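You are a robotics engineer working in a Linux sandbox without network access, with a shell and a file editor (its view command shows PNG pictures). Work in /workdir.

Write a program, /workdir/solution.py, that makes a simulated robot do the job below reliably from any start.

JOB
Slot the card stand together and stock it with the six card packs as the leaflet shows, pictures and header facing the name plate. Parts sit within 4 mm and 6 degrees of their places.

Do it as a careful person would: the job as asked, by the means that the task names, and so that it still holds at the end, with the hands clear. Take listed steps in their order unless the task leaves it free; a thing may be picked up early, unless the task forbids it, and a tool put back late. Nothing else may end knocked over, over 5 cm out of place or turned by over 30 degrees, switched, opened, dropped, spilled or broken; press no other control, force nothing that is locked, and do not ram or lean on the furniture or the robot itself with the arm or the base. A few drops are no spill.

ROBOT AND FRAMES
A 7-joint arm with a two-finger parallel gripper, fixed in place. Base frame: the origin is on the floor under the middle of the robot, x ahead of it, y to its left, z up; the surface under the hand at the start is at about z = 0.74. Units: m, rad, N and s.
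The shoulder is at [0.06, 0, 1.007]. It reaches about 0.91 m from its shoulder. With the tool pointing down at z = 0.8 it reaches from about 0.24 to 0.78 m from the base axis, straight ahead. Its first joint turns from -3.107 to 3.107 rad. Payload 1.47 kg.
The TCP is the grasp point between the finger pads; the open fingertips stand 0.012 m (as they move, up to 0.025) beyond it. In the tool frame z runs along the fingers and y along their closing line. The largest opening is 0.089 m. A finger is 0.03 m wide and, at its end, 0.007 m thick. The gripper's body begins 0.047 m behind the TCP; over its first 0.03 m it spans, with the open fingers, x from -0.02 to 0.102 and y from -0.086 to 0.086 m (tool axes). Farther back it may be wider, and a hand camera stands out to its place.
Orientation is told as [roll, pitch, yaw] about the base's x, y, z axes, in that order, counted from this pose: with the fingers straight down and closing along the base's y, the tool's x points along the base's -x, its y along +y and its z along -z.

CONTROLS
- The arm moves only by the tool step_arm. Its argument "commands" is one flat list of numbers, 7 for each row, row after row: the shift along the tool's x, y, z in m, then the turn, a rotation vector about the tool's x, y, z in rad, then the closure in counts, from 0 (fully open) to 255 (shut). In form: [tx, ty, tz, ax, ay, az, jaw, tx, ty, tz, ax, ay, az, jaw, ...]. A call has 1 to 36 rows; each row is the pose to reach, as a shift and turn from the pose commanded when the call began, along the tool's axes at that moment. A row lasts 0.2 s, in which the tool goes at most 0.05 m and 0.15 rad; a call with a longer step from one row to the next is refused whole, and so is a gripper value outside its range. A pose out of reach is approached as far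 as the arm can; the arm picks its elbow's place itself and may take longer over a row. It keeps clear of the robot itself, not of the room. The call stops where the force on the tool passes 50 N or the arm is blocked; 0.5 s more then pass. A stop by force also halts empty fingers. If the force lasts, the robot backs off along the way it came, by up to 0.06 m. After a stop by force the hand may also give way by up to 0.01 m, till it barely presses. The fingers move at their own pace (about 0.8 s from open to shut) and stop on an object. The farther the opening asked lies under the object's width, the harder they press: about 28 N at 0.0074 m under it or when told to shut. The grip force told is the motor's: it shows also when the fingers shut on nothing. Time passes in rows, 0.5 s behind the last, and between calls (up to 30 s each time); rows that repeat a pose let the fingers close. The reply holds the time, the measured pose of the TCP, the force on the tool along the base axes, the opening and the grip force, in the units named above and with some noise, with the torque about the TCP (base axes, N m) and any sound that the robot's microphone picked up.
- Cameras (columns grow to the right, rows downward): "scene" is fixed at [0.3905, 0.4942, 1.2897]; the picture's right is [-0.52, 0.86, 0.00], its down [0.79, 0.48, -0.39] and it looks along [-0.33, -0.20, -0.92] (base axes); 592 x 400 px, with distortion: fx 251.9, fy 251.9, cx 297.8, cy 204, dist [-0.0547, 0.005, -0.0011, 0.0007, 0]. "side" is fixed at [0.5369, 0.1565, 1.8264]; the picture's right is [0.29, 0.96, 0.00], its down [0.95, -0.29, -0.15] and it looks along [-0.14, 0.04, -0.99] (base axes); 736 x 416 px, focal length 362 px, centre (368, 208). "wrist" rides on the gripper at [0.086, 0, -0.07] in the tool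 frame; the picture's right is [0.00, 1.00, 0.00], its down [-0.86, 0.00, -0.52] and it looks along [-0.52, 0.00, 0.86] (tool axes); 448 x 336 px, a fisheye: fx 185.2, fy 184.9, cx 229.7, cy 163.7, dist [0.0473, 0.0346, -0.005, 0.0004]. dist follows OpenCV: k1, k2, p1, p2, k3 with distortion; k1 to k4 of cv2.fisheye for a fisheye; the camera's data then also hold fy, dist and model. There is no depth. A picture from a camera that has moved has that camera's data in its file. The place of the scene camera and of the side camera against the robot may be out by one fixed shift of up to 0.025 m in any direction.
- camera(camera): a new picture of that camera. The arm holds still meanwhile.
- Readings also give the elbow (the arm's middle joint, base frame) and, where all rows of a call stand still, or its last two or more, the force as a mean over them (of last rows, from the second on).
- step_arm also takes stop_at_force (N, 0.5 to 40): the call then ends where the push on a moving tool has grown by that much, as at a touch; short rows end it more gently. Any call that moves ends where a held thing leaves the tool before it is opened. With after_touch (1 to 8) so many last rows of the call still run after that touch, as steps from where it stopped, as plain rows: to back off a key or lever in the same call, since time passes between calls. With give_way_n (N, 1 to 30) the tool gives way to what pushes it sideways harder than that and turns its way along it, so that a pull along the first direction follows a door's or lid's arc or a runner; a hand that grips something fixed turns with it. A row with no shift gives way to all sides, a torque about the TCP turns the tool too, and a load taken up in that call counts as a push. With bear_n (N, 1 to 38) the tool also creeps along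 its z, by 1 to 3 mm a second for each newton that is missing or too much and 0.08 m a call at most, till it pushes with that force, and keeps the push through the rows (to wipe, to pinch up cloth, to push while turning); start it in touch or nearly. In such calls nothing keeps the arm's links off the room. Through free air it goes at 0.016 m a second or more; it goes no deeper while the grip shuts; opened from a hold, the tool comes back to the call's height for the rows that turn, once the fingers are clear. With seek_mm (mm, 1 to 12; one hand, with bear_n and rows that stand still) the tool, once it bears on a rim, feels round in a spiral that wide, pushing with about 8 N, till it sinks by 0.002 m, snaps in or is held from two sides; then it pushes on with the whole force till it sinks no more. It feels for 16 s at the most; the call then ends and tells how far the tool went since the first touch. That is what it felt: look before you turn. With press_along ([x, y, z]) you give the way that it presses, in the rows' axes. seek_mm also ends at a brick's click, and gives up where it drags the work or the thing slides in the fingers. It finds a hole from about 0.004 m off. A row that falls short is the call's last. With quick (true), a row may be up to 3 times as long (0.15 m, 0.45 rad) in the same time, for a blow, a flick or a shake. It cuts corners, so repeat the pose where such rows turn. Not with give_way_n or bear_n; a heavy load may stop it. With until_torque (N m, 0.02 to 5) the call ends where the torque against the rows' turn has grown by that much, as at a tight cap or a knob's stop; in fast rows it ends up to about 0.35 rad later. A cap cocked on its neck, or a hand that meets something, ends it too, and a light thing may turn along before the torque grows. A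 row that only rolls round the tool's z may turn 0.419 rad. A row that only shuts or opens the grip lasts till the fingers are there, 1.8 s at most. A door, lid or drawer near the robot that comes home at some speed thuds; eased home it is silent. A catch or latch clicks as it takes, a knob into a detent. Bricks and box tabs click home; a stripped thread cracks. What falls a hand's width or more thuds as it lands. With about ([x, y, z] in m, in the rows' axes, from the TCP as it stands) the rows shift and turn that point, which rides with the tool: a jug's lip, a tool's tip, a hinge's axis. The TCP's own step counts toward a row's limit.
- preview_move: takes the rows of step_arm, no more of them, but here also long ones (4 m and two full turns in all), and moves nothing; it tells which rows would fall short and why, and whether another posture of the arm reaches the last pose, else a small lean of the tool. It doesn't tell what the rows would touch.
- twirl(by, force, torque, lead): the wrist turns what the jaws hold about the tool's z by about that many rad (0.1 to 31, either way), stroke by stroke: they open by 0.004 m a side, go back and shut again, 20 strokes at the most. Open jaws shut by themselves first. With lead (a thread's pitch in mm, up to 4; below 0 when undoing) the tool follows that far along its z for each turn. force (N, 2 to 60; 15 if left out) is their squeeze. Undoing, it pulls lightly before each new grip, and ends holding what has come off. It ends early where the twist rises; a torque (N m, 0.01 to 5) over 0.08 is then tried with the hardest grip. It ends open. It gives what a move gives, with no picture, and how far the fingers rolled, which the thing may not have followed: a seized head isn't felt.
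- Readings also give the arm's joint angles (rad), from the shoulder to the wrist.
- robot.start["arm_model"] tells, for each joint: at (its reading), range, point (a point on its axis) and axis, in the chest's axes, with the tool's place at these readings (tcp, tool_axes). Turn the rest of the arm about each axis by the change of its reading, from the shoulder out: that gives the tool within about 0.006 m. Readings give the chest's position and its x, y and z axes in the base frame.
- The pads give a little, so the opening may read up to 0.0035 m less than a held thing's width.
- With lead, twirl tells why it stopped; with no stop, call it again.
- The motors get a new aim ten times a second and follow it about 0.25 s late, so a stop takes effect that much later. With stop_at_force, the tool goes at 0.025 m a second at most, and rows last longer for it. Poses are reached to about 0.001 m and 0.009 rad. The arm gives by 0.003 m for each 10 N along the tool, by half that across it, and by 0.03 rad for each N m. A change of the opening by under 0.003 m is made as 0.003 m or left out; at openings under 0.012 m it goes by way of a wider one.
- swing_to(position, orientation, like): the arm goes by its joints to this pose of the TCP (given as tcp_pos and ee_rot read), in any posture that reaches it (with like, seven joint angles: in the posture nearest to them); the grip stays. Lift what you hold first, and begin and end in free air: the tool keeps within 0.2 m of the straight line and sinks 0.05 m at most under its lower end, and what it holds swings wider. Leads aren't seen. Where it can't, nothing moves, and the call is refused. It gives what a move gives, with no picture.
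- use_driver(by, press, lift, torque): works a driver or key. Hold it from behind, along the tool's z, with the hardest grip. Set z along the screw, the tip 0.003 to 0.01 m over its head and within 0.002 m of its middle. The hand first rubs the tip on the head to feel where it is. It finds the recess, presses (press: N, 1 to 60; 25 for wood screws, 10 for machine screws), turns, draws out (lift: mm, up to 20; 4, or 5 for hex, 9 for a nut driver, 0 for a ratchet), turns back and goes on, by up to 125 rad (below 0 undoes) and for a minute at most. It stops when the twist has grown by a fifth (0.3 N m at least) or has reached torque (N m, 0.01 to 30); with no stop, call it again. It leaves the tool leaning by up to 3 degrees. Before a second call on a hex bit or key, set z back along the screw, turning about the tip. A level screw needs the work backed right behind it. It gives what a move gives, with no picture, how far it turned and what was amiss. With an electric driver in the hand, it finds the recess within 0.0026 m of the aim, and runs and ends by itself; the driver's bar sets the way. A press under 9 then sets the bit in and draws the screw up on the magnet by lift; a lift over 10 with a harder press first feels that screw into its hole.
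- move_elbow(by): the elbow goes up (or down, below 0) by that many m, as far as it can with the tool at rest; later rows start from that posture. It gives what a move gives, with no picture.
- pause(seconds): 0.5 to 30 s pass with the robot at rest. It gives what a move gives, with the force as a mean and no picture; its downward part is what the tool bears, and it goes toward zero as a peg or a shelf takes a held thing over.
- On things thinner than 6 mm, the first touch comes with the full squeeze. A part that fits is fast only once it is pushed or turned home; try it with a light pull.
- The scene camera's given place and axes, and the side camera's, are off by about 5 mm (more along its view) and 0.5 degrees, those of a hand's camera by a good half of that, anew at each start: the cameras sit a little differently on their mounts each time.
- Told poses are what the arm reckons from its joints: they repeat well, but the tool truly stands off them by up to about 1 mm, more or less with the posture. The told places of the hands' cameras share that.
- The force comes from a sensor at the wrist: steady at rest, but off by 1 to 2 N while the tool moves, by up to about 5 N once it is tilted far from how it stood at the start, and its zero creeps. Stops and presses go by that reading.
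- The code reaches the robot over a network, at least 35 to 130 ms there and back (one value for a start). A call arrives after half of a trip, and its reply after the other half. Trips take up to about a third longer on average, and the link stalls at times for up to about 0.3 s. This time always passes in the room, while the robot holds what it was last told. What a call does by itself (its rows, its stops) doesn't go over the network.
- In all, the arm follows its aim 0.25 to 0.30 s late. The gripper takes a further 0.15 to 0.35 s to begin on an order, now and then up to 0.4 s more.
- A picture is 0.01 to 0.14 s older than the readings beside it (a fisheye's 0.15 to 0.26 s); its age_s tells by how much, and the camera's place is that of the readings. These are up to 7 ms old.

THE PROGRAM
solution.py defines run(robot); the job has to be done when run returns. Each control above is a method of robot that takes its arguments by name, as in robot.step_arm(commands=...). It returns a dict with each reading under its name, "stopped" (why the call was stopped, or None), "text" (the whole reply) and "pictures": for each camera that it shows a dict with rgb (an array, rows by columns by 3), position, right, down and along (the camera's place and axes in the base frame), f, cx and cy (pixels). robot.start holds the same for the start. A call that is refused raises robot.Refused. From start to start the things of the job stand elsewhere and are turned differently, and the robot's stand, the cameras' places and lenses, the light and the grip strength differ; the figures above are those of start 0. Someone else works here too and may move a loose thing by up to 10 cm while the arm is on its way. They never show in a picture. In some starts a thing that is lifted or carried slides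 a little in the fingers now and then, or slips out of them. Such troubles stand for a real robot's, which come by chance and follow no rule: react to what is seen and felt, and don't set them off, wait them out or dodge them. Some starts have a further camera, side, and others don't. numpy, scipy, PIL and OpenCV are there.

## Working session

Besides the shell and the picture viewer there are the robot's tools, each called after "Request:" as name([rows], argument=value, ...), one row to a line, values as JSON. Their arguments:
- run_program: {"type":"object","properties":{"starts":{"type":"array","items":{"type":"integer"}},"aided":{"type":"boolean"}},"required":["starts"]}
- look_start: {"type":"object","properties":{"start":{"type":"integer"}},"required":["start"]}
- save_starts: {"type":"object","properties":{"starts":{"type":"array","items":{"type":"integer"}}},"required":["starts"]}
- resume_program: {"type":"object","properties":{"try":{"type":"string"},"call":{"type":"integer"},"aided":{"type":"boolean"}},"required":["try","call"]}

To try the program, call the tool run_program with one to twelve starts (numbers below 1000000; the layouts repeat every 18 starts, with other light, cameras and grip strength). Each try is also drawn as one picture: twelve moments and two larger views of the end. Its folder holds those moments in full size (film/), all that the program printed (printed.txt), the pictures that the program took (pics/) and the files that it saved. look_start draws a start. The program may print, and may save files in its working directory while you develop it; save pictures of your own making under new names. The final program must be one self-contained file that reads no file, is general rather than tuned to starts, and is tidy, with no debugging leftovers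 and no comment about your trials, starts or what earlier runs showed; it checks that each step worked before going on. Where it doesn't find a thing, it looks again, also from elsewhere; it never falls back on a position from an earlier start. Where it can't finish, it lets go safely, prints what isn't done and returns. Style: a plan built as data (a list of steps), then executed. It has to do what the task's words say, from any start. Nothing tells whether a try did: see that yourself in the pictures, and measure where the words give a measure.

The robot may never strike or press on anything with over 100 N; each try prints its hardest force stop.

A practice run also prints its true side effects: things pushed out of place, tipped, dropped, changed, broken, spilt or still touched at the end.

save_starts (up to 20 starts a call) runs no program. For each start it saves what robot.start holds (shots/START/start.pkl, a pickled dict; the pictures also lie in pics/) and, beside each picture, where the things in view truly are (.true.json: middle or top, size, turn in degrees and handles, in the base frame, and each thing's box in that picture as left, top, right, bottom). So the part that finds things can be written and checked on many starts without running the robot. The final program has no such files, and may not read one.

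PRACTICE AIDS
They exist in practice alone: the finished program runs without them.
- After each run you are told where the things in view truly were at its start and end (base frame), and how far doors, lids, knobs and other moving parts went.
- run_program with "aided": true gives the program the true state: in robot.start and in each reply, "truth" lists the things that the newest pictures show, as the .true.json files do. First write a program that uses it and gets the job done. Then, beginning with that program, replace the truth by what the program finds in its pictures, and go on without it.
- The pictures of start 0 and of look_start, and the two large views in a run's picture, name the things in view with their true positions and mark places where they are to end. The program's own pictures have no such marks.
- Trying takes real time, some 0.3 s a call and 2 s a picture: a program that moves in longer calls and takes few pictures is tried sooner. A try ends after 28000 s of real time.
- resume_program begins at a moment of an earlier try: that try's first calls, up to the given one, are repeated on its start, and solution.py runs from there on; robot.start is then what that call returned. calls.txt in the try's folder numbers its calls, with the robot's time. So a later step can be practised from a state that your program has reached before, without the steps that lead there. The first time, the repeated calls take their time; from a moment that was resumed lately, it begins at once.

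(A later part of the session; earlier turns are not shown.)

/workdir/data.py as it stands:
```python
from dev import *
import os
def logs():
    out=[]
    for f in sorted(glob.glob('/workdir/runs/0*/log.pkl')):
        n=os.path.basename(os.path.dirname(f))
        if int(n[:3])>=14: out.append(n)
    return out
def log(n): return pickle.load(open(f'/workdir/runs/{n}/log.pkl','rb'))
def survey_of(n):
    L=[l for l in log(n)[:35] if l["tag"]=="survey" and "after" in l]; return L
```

```bash
cd /workdir && wc -l src/*.py && cat build.sh && cat t99.py t109.py
```

```text
   173 src/a_geometry.py
   162 src/b_parts.py
   218 src/c_camera.py
   419 src/d_finder.py
   159 src/e_room.py
   237 src/f_grips.py
   120 src/g_arm.py
    21 src/h_plan.py
   265 src/i_eyes.py
   399 src/j_worker.py
     5 src/z_aim.py
    43 src/z_collect.py
    86 src/z_dev.py
    24 src/z_drop.py
    24 src/z_drop2.py
    23 src/z_drop3.py
    24 src/z_drop4.py
    15 src/z_resume.py
     2 src/z_short.py
    18 src/z_slide.py
     6 src/z_x.py
  2443 total
#!/bin/bash
cd /workdir; cat src/[a-y]_*.py > solution.py; for f in "$@"; do cat src/$f >> solution.py; done; python3 -c "import ast;ast.parse(open('solution.py').read())"
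from t34 import *
from data import log
import sol
def rb(T):
    s=(T[:3,3]-SHOULDER)*(1,1,0); return np.linalg.norm(s)-.35*unit(s)@T[:3,2]
L=log('058_start55'); print([round(l['width'],4) for l in L[33:42]])
def state(l):
    w=Worker.__new__(Worker); st=l.get('after') or l['before']; w.things=[Body(s['name'],getattr(sol,s['shape']),s['pose'].copy()) for s in st]
    w.bench=w.things[0]; w.rack,w.plinth=(next(b for b in w.things if b.name==k) for k in ('rack','plinth')); w.placed={}; w.failed=[]; w.unreached=[]; w.doubted=[]
    for s,b in zip(st,w.things):
        if s['parent']=='rack': b.put(b.pose,w.rack)
    for f in FITTINGS:
        for s,b in zip(st,w.things):
            if s['placed'] and b.name==f.part and w.in_place(f,b,.01,.2): w.placed[f]=b; b.put(b.pose,w.plinth)
    return w
if __name__=='__main__':
    w=state(L[0])
    for hop in range(6):
        m=next(filter(None,w.moves(FITTINGS[4])),None)
        if m is None: print('FAIL'); break
        if m[0].__name__!='push':
            T=m[3].tools[m[2]]; print('take rb',rb(m[1].pose@GRIPS[m[1].shape][0][m[2]]),'goal',to_polar(T),'rb',rb(T),'wrist',np.linalg.norm((arm_links(T)[0][0][:3,3]-SHOULDER)), arm_links(T)[0][0][:3,3]-SHOULDER)
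        out=[]; fin=enact(w,m,out); print(out)
        if fin: break
from t99 import *
import collections
def why(w,b):
    s=w.start(b); c=collections.Counter(); near=[]
    for g in range(len(s.tools)):
        if not np.isfinite(s.guess[g]): continue
        tool,width=s.tools[g],GRIPS[b.shape][1][g]; hand=hand_boxes(opening(width))
        if s.itself.gap(tool,hand_boxes(opening(width,True)))<1.5*MM: c['self']+=1; continue
        poses=[tool,*line(tool,tool@STAND_OFF,.016),*(shift(*o)@tool for o in s.way)]
        gaps={o.name+str(id(o))[-4:]:min(Room([o]).gap(p,hand,.008) for p in poses) for o in s.room.bodies if o.shape is BENCH or apart(o.pose,b.pose)[0]<.45}
        worst=min(gaps,key=gaps.get); arm=min(s.room.arm_gap(tool),s.room.arm_gap(tool@STAND_OFF))
        c[worst if gaps[worst]<1.5*MM else 'arm' if arm<.003 else 'ok']+=1
        near.append((round(min(gaps[worst],arm)*1e3,1),worst,g,round(width*1e3),round(lean_of(tool)/DEG),round(s.guess[g],1)))
    print(c); print(sorted(near)[::-1][:14])
if __name__=='__main__':
  for n,k,nm in (('066_start216',151,'strawberry pack'),('066_start219',54,'shelf')):
    w=state(log(n)[k]); b=[b for b in w.loose() if b.name==nm][0]; why(w,b)
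```

```bash
cd /workdir && cat src/e_room.py src/f_grips.py
```

```text
# ---------------------------------------------------------------- room for the hand

class Room:
    """The boxes that the hand has to keep clear of."""

    def __init__(self, bodies):
        self.bodies = bodies
        self.axes = np.array([body.pose[:3, :3] for body in bodies for _ in body.shape.boxes])
        self.middles = np.concatenate([apply(body.pose, body.shape.boxes[:, 0]) for body in bodies])
        self.halves = np.concatenate([body.shape.boxes[:, 1] for body in bodies])

    def gap(self, pose, boxes, enough=0.03):
        """The least distance between these boxes and the room; below zero where they overlap."""
        spans = self.middles - apply(pose, boxes[:, 0])[:, None]
        outside = np.maximum(np.abs(np.einsum("nmj,mjk->nmk", spans, self.axes)) - self.halves, 0)
        radii = np.linalg.norm(boxes[:, 1], axis=1)[:, None]
        mine, theirs = np.nonzero(np.linalg.norm(outside, axis=2) - radii < enough)
        if not len(mine):
            return enough
        other = np.einsum("ji,pjk->pki", pose[:3, :3], self.axes[theirs])
        own = np.broadcast_to(np.eye(3), other.shape)
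        axes = np.concatenate([own, other, np.cross(own[:, :, None], other[:, None]).reshape(-1, 9, 3)], axis=1)
        length = np.linalg.norm(axes, axis=2)
        distance = np.abs(np.einsum("paj,pj->pa", axes, spans[mine, theirs] @ pose[:3, :3]))
        distance -= np.einsum("paj,pj->pa", np.abs(axes), boxes[mine, 1])
        distance -= np.einsum("pak,pk->pa", np.abs(np.einsum("paj,pkj->pak", axes, other)), self.halves[theirs])
        return min(enough, np.where(length > 0.05, distance / (length + 1e-9), -1).max(1).min())

    def arm_gap(self, tool):
        """The same for the wrist and the forearm, less an allowance for the elbow's swing."""
        return min(self.gap(pose, boxes, 0.04) for pose, boxes in arm_links(tool)) - 0.01

    def inland(self, points, outline):
        """How far points are inside the outline of one of the bench's boxes."""
        bench = next(body for body in self.bodies if body.shape is BENCH)
        return (outline[1] - np.abs(apply(inverse(bench.pose), points) - outline[0]))[..., :2].min(-1)

    def over_mat(self, points, margin):
        return (self.inland(points, BENCH.boxes[0]) > margin).all()

    def hazard(self, points):
        """How likely a part that falls at these points is to go over the table's edge, or to send a pack over it."""
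        packs = [body.pose[:3, 3] for body in self.bodies if body.shape is PACK and body.parent is None]
        ways = [np.linalg.norm((points - by)[..., :2], axis=-1) + self.inland(by, BENCH.boxes[1])
                for by in (points, *packs)]
        return np.exp(-np.array(ways) / 0.07).sum(0)


def radius_of(pose):
    return np.linalg.norm((pose[:3, 3] - SHOULDER)[:2])


def to_polar(tool):
    """A tool pose as radius, bearing and height, its lean as the arm sees it, and its spin as the wrist gets there."""
    x, y, _ = tool[:3, 3] - SHOULDER
    bearing = np.arctan2(y, x)
    rotation = turn(Z, -bearing) @ tool @ DOWN
    axis = np.cross(Z, rotation[:3, 2])
    lean = unit(axis) * np.arctan2(np.linalg.norm(axis), rotation[2, 2])
    joint = wrist_turn(tool)
    spin = joint + wrap(yaw_of(turn(lean, -1) @ rotation) - np.pi - joint)
    return np.array([np.hypot(x, y), bearing, tool[2, 3], lean[0], lean[1], spin])


def from_polar(polar):
    radius, bearing, height, lean_x, lean_y, spin = polar
    rotation = turn((lean_x, lean_y, 0), 1) @ turn(Z, spin + np.pi) @ DOWN
    return flat(SHOULDER[0], 0, height, bearing) @ shift(radius) @ rotation


def within_reach(polar, spare=0.01):
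    """The pose, drawn in towards the shoulder as far as the arm needs."""
    polar = np.array(polar)
    while reach_left(from_polar(polar)) < spare and polar[0] > 0.3:
        polar[0] -= 0.003
    return from_polar(polar)


def line(start, end, stride=0.02):
    """Poses along the straight way from one pose to another."""
    distance, angle = apart(start, end)
    count = int(max(distance / stride, angle / (4 * stride))) + 1
    step = untwist(inverse(start) @ end)
    return [start @ twist(step * k / count) for k in range(1, count + 1)]


def strain(tools):
    """How awkward poses are for the arm: leaning, stretched out, folded up or at the end of the wrist's turn."""
    spans = (tools[..., :3, 3] - SHOULDER) * (1, 1, 0)
    outward, across, along = unit(spans), tools[..., :3, 0], tools[..., :3, 2]
    lean, spin = lean_of(tools), np.abs(wrist_turn(tools))
    room_behind = np.linalg.norm(spans, axis=-1) - 0.35 * (outward * along).sum(-1)
    spare = reach_left(tools)
    cost = (lean / (45 * DEG)) ** 2 + 2 * np.clip(1 - spare / 0.015, 0, 1) + 2 * np.clip((spin / DEG - 160) / 12, 0, 1)
    cost = cost + 30 * np.clip(0.4 - room_behind, 0, None) * np.clip(lean / (20 * DEG), 0, 1) ** 2
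    return np.where((lean > 66 * DEG) | (spare < MM) | (across[..., 2] < -0.6), np.inf, cost)


def vantage(eye, target, spins, squint=17 * DEG):
    """The easiest tool pose from which the camera looks from about this place at the target, past the fingers."""
    along = unit(np.subtract(target, eye))
    poses = []
    for spin in spins:
        inward = -turn(Z, np.arctan2(eye[1], eye[0] - SHOULDER[0]) + spin * DEG)[:3, 0]
        down = unit(inward - along * (inward @ along))
        wanted = frame(np.array([np.cross(down, along), down, along]).T, eye) @ turn(X, -squint) @ inverse(CAMERA)
        pose = within_reach(to_polar(wanted), 0.015)
        poses.append((strain(pose) + 15 * apart(pose, wanted)[0] + abs(spin) / 300, spin, pose))
    return min(poses)[2]


def arch_over(start, end, height, spin_from, swerve=0.0):
    """Three legs: up to a height, across round the shoulder with a swerve to one side, and down.

    The wrist stays within its turn.
    """
    first, last = to_polar(start), to_polar(end)
    first[5] = spin_from
    spare = min(0.01, reach_left(start), reach_left(end)) - 1e-4
    corners = [first, first.copy(), last.copy(), last]
    corners[1][2], corners[2][2] = max(height, first[2]), max(height, last[2])
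    outwards, round_about = unit((last - first)[:2] * (1, 0.6))
    legs = []
    for a, b, bow in zip(corners, corners[1:], np.outer((0, swerve, 0), (round_about, -outwards / 0.6, 0, 0, 0, 0))):
        count = int(np.linalg.norm((b - a + 2 * bow) * (1, 0.65, 1, 0.25, 0.25, 0.18)) / 0.015 + 0.95)
        parts = np.linspace(0, 1, count + 1)[1:]
        legs.append([within_reach(a + (b - a) * part + bow * np.sin(np.pi * part), spare) for part in parts])
    return legs


def route(room, load, start, end, spin_from, floor):
    """A low way above a floor that keeps the load, boxes with their seats on the tool, clear of the room.

    It begins with a step aside if something hangs over the start. A part is carried where a fall would do least harm.
    """
    def gap(tool):
        return min(room.arm_gap(tool), *(room.gap(tool @ seat, boxes) for seat, boxes in load))

    def clear(legs):
        return all(gap(pose) >= needs[k] for k in (1, 0, 2) for pose in legs[k][::-1])

    def risk(legs):
        points = np.reshape([pose[:3, 3] for pose in legs[1]], (-1, 3))
        return (room.hazard(points) + 0.1) @ (points[:, 2] - hang - MAT)

    needs = min(gap(start), 0.003) - 1.5 * MM, 0.025, min(gap(end), 0.003) - 1.5 * MM
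    hang = max(tool[2, 3] - lowest(tool @ seat, boxes) for tool in (start, end) for seat, boxes in load)
    heights = np.arange(max(floor + hang, min(start[2, 3], end[2, 3])), 1.3, 0.015)
    swerves = (0, 0.05, -0.05, 0.1, -0.1) if len(load) > 1 else (0,)
    for aside in [0 * X, *(far * turn(Z, k * 45 * DEG)[:3, 0] for far in (0.012, 0.03) for k in range(8))]:
        first, ways = line(start, shift(*aside) @ start, 0.006), []
        for swerve in swerves if min(map(gap, first)) >= needs[0] else ():
            arches = (arch_over(first[-1], end, height, spin_from, swerve) for height in heights)
            ways += itertools.islice(filter(clear, arches), 1)
        if ways:
            up, across, down = min(ways, key=risk)
            return first + up, across, down
    raise Trouble("there is no free way")


# ---------------------------------------------------------------- grips

PAD = np.array([(x, 0, z) for x in np.arange(-14.5, 15) for z in np.arange(-29.5, 0)]) * MM
STAND_OFF = shift(z=-0.045)


def fingertips(axis, anchor, tilt, side):
    """The frame of fingertips at an anchor that close along an axis and lean about it."""
    closing = np.eye(3)[axis]
    along = turn(closing, tilt * DEG)[:3, :3] @ (-Z if axis < 2 else -Y)
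    return frame(np.array([np.cross(side * closing, along), side * closing, along]).T, np.multiply(anchor, MM))


def grips(boxes, axis, anchor, tilts, depths, offsets=(0,), cost=0.0, copies=(np.eye(4),)):
    """Grips that close on boxes along an axis, leaning about that axis, with the tips a depth past an anchor.

    A grip is the tool's pose in the thing's frame, the width between the pads and a cost, which
    grows as the pads touch less of the boxes.
    """
    width, found = 2 * boxes[0, 1, axis], []
    for tilt, side, depth, offset in itertools.product(tilts, (1, -1), depths, offsets):
        tips = fingertips(axis, anchor, tilt, side) @ shift(offset * MM, 0, depth * MM)
        touching = PAD[within(boxes, apply(tips, PAD))]
        if len(touching) >= 45 and touching.std(0).sum() > 6 * MM:
            weakness = 25 / np.sqrt(len(touching)) + abs(offset) / 20
            found += [(copy @ tips @ shift(z=-fingertip(width)), width, cost + weakness) for copy in copies]
    return found


def rim_grips(boxes, axis):
    """Grips on the faces of a board from all round its rim, for a part that has fallen."""
    middle, found = np.average(boxes[:, 0], axis=0, weights=boxes[:, 1].prod(1)), []
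    for tilt, offset in itertools.product(range(0, 360, 15), range(-80, 81, 20)):
        ray = apply(fingertips(axis, middle / MM, tilt, 1), (offset * X + np.outer(np.arange(-120, 120), Z)) * MM)
        for rim in ray[within(boxes, ray)][:1]:
            found += grips(boxes, axis, rim / MM, (tilt,), (18, 11), cost=2 + np.linalg.norm(rim - middle) / 0.06)
    return found


def edge_grips(axis, anchor, width, down, depth=2):
    """Grips on the edges of a panel that lies flat. A corner of each pad comes down a depth past the anchor."""
    closing, found = np.eye(3)[axis], []
    for tilt, side in itertools.product((-55, -45, -35, -26, -12, 0, 12, 26, 35, 45, 55), (1, -1)):
        along = turn(closing, tilt * DEG)[:3, :3] @ down
        across = np.cross(side * closing, along)
        tips = frame(np.array([across, side * closing, along]).T,
                     (anchor + depth * down - 15.5 * across * np.sign(round(across @ down, 3))) * MM)
        found.append((tips @ shift(z=-fingertip(width * MM)), width * MM, 5))
    return found


def panel_grips(shape, height):
    found = grips(shape.boxes, 1, (0, 0, height), range(-30, 31, 10), (14, 19)) + rim_grips(shape.boxes, 1)
    found += grips(shape.boxes, 1, (0, 0, height), (0,), (10,), cost=1)
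    for x, down in itertools.product((-75, -45, -15, 15, 45, 75), (Y, -Y)):
        found += edge_grips(2, (x, 0, height / 2), height, down) if height * MM < FULL_OPENING else []
    return found


def side_grips(shape, inward):
    board = shape.boxes[shape.boxes[:, 0, 0] == 0]
    found = grips(board, 0, (0, 19, 110), (-10, 0, 10), (18,)) + rim_grips(board, 0)
    for (y, height), down in itertools.product(((-9, 76), (-26, 76), (-43, 42)), (X, -X)):
        found += edge_grips(2, (0, y, height / 2), height, down)
    for (middle, half), axis in itertools.product(shape.boxes[shape.boxes[:, 0, 0] != 0] / MM, (1, 2)):
        found += edge_grips(axis, middle, 2 * half[axis], -inward * X, 1.7)
    return found


TILTS = (-62, -55, -45, -35, -25, -15, 0, 15, 25, 35, 45, 55, 62)
GRIPS = {
    LEFT_SIDE: side_grips(LEFT_SIDE, 1),
    RIGHT_SIDE: side_grips(RIGHT_SIDE, -1),
    LOW_RAIL: panel_grips(LOW_RAIL, 38),
    TALL_RAIL: panel_grips(TALL_RAIL, 72),
    HEADER: panel_grips(HEADER, 125),
    SHELF: (grips(SHELF.boxes[1:], 0, (0, 0, 53), TILTS, (4, 9, 15, 25), (-12, -6, 0, 6, 12))
            + grips(SHELF.boxes[1:], 0, (0, 0, 30), (-120, -90, -60, -45, 45, 60, 90, 120), (0, 8), cost=1)
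            + grips(SHELF.boxes[1:], 1, (0, 0, 45), TILTS, (4, 10, 20), (-10, 0, 10))
            + rim_grips(SHELF.boxes, 1) + rim_grips(SHELF.boxes[:1], 2)),
    PACK: (grips(PACK.boxes, 0, (0, 0, 38), TILTS, (7, 12, 20), (-10, -5, 0, 5, 10), copies=QUARTERS)
           + grips(PACK.boxes, 0, (0, 0, 38), TILTS, (12, 20), (-19, -15, 15, 19), cost=3, copies=QUARTERS)
           + grips(PACK.boxes, 0, (0, 0, 0), (-135, -120, -105, -90, -75, -60, -45, 45, 60, 75, 90, 105, 120, 135),
                   (-4, 0, 6), cost=1, copies=QUARTERS[:2])
           + grips(PACK.boxes, 1, (0, 0, 38), TILTS, (15, 28), (-15, 0, 15), copies=QUARTERS)),
}
GRIPS = {shape: [np.array(column) for column in zip(*rows)] for shape, rows in GRIPS.items()}


def opening(width, tight=False):
    """How wide the fingers open to take a thing of this width, or to let it go in a tight place."""
    return min(FULL_OPENING, width + (0.004 if tight and width > 0.012 else 0.012 if tight else 0.016))


class Spot:
    """A pose where a thing rests or is to rest, and what each grip costs there.

    way lists the offsets, in the base frame, by which the thing comes down to it;
    back is the side from which the camera sees little of it.
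    """

    def __init__(self, room, shape, pose, way=(0.03 * Z,), taking=False, back=np.zeros(3)):
        self.room, self.shape, self.pose, self.way, self.taking = room, shape, pose, way, taking
        self.itself = Room([Body("", shape, pose)])
        self.tools = pose @ GRIPS[shape][0]
        passes = np.array([self.tools, shift(*way[0]) @ self.tools, self.tools @ STAND_OFF])
        self.guess = strain(passes).max(0) + np.maximum(self.tools[:, :3, 0] @ back, 0)
        self.face_down = shape is PACK and pose[2, 1] > 0.7
        self.known = {}

    def cost(self, grip):
        if grip not in self.known:
            self.known[grip] = self.guess[grip] + self.tightness(grip)
        return self.known[grip]

    def tightness(self, grip):
        """What it costs that the hand has little room here; infinite if it has none."""
        tool, width = self.tools[grip], GRIPS[self.shape][1][grip]
        hand = hand_boxes(opening(width) if self.taking else max(width, opening(0.005, True)))
        if self.itself.gap(tool, hand_boxes(opening(width, True))) < 1.5 * MM:
            return np.inf
        least = np.inf
        for pose in [tool, *line(tool, tool @ STAND_OFF, 0.016), *(shift(*offset) @ tool for offset in self.way)]:
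            least = min(least, self.room.gap(pose, hand, 0.008))
            if least < (1.5 if self.taking else 0.4) * MM:
                return np.inf
        if min(self.room.arm_gap(tool), self.room.arm_gap(tool @ STAND_OFF)) < 0.003:
            return np.inf
        return 3 * (1 - least / 0.008) ** 2


def best_grip(start, goals):
    """The cheapest grip that suits a spot and one of the goals: its cost, its number and that goal."""
    guesses = GRIPS[start.shape][2] + start.guess + np.array([goal.guess for goal in goals])
    best = (np.inf, None, None)
    for k, grip in zip(*np.unravel_index(np.argsort(guesses, axis=None), guesses.shape)):
        if guesses[k, grip] >= best[0]:
            break
        if np.isfinite(start.cost(grip)):
            cost = GRIPS[start.shape][2][grip] + start.cost(grip) + goals[k].cost(grip)
            if cost < best[0]:
                best = (cost, grip, goals[k])
    return best


def mat_stops(room, shape, bench):
    """Free places on the mat to set a thing down for a new grip: a spot to put it on and one to take it from."""
    probe = np.array([box((-25, 25), (-25, 25), (12, 100))])
    places = [bench @ shift(x, y) for x in np.arange(-0.34, 0.35, 0.015) for y in np.arange(-0.24, 0.15, 0.015)]
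    loose = Room([body for body in room.bodies if body.shape is not BENCH])

    def merit(place):
        off = abs(radius_of(place) - 0.56)
        return loose.gap(place, probe, 0.06) - 0.35 * max(0, off - 0.08) - 0.01 * off - 0.06 * room.hazard(place[:3, 3])

    def free(pose):
        return room.over_mat(apply(pose, shape.points[::20]), 0.005) and loose.gap(pose, shape.boxes) > 0.015

    places, stops = sorted(places, key=merit, reverse=True)[:350], []
    for rest, yaw in itertools.product(RESTS[shape], range(0, 360, 30)):
        chosen = []
        for pose in (place @ turn(Z, yaw * DEG) @ rest for place in places):
            if all(np.linalg.norm((pose - other)[:3, 3]) > 0.07 for other in chosen) and free(pose):
                chosen.append(pose)
            if len(chosen) == 6:
                break
        stops += [(Spot(room, shape, pose), Spot(room, shape, pose, taking=True)) for pose in chosen]
    for put, _ in stops:
        put.guess += 3 * room.hazard(put.pose[:3, 3])
    return stops


def fixture_stops(room, shape, fixture):
    """The same on top of the plinth, or for a panel in the free slots of the rack, upright or on its end."""
    others = Room([body for body in room.bodies if body is not fixture])
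    if fixture.shape is PLINTH:
        seats = [flat(x, 0, 0, yaw * DEG) @ rest
                 for x in (-0.03, 0.03) for yaw in range(0, 360, 20) for rest in RESTS[shape]]
    else:
        seats = [shift(*slot[:3, 3]) @ flip @ stance
                 for _, slot in RACK_SLOTS for flip in FLIPS for stance in STANCES.get(shape, ())]
    return [(Spot(room, shape, pose, (0.022 * Z,)), Spot(room, shape, pose, taking=True))
            for pose in (fixture.pose @ seat for seat in seats) if others.gap(pose, shape.boxes) > 0.005]


def plan_grip(start, goals, stops, direct=True):
    """The first grip and goal of the cheapest way to one of the goals, with as few stopovers as will do.

    A pack that lies face down has to show its picture first.
    """
    best = best_grip(start, goals) if direct and not start.face_down else (np.inf, None, None)
    if best[0] < 7.5:
        return best[1:]
    stops, onward = stops(), {goal: 0.0 for goal in goals}
    for further in range(4):
        last, onward = onward, {}
        for put, take in stops:
            if put not in last and (further or not put.face_down):
                cost, _, goal = best_grip(take, list(last))
                if goal:
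                    onward[put] = last[goal] + cost + 2 * apart(put.pose, goal.pose)[0]
        ways = [(cost + onward[put] + 2 * apart(start.pose, put.pose)[0], grip, put)
                for put in onward for cost, grip, _ in [best_grip(start, [put])]]
        best = min([best, *ways], key=lambda way: way[0])
        if best[2] or not onward:
            break
    return best[1:]


def pushes(room, body):
    """Pushes that slide a part into the open, best first: its new spot, and where the shut fingers begin and end."""
    boxes, hand, itself = body.shape.boxes, hand_boxes(0.004), Room([body])
    middle, height = apply(body.pose, body.shape.points.mean(0)), max(lowest(body.pose, boxes), MAT) + 2.5 * MM
    tools = [turn(Z, yaw * DEG) @ turn(Y, lean * DEG) @ turn(Z, spin * DEG) @ DOWN
             for lean in (0, 15, 30) for yaw in range(0, 360, 30) for spin in range(0, 360 if lean else 1, 90)]
    tools = sorted((shift(*middle[:2], height - lowest(tool, hand)) @ tool for tool in tools), key=strain)

    def slides(way):
        gaps = [room.gap(shift(*way * part + 0.003 * Z) @ body.pose, boxes, 0.002) for part in np.linspace(0, 1, 8)]
        return room.over_mat(middle + way, 0.06) and min(gaps) > gaps[0] - MM

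    def free(tool):
        return np.isfinite(strain(tool)) and min(room.gap(tool, hand, 0.003), room.arm_gap(tool)) > 2 * MM

    ways = filter(slides, (far * turn(Z, yaw * DEG)[:3, 0] for far in (0.05, 0.1) for yaw in range(0, 360, 20)))
    spots = [Spot(room, body.shape, shift(*way) @ body.pose, taking=True) for way in ways]
    for spot in sorted(spots, key=lambda spot: best_grip(spot, [spot])[0]):
        way = (spot.pose - body.pose)[:3, 3]
        for tool in tools if best_grip(spot, [spot])[2] else ():
            behind = (shift(*-far * unit(way)) @ tool for far in np.arange(0, 0.4, 0.004))
            first = next(pose for pose in behind if itself.gap(pose, hand) > 0.006)
            last = shift(*way + 0.008 * unit(way)) @ first
            if all(map(free, [shift(z=0.04) @ first, first, *line(first, last)])):
                yield spot, first, last
                break
```

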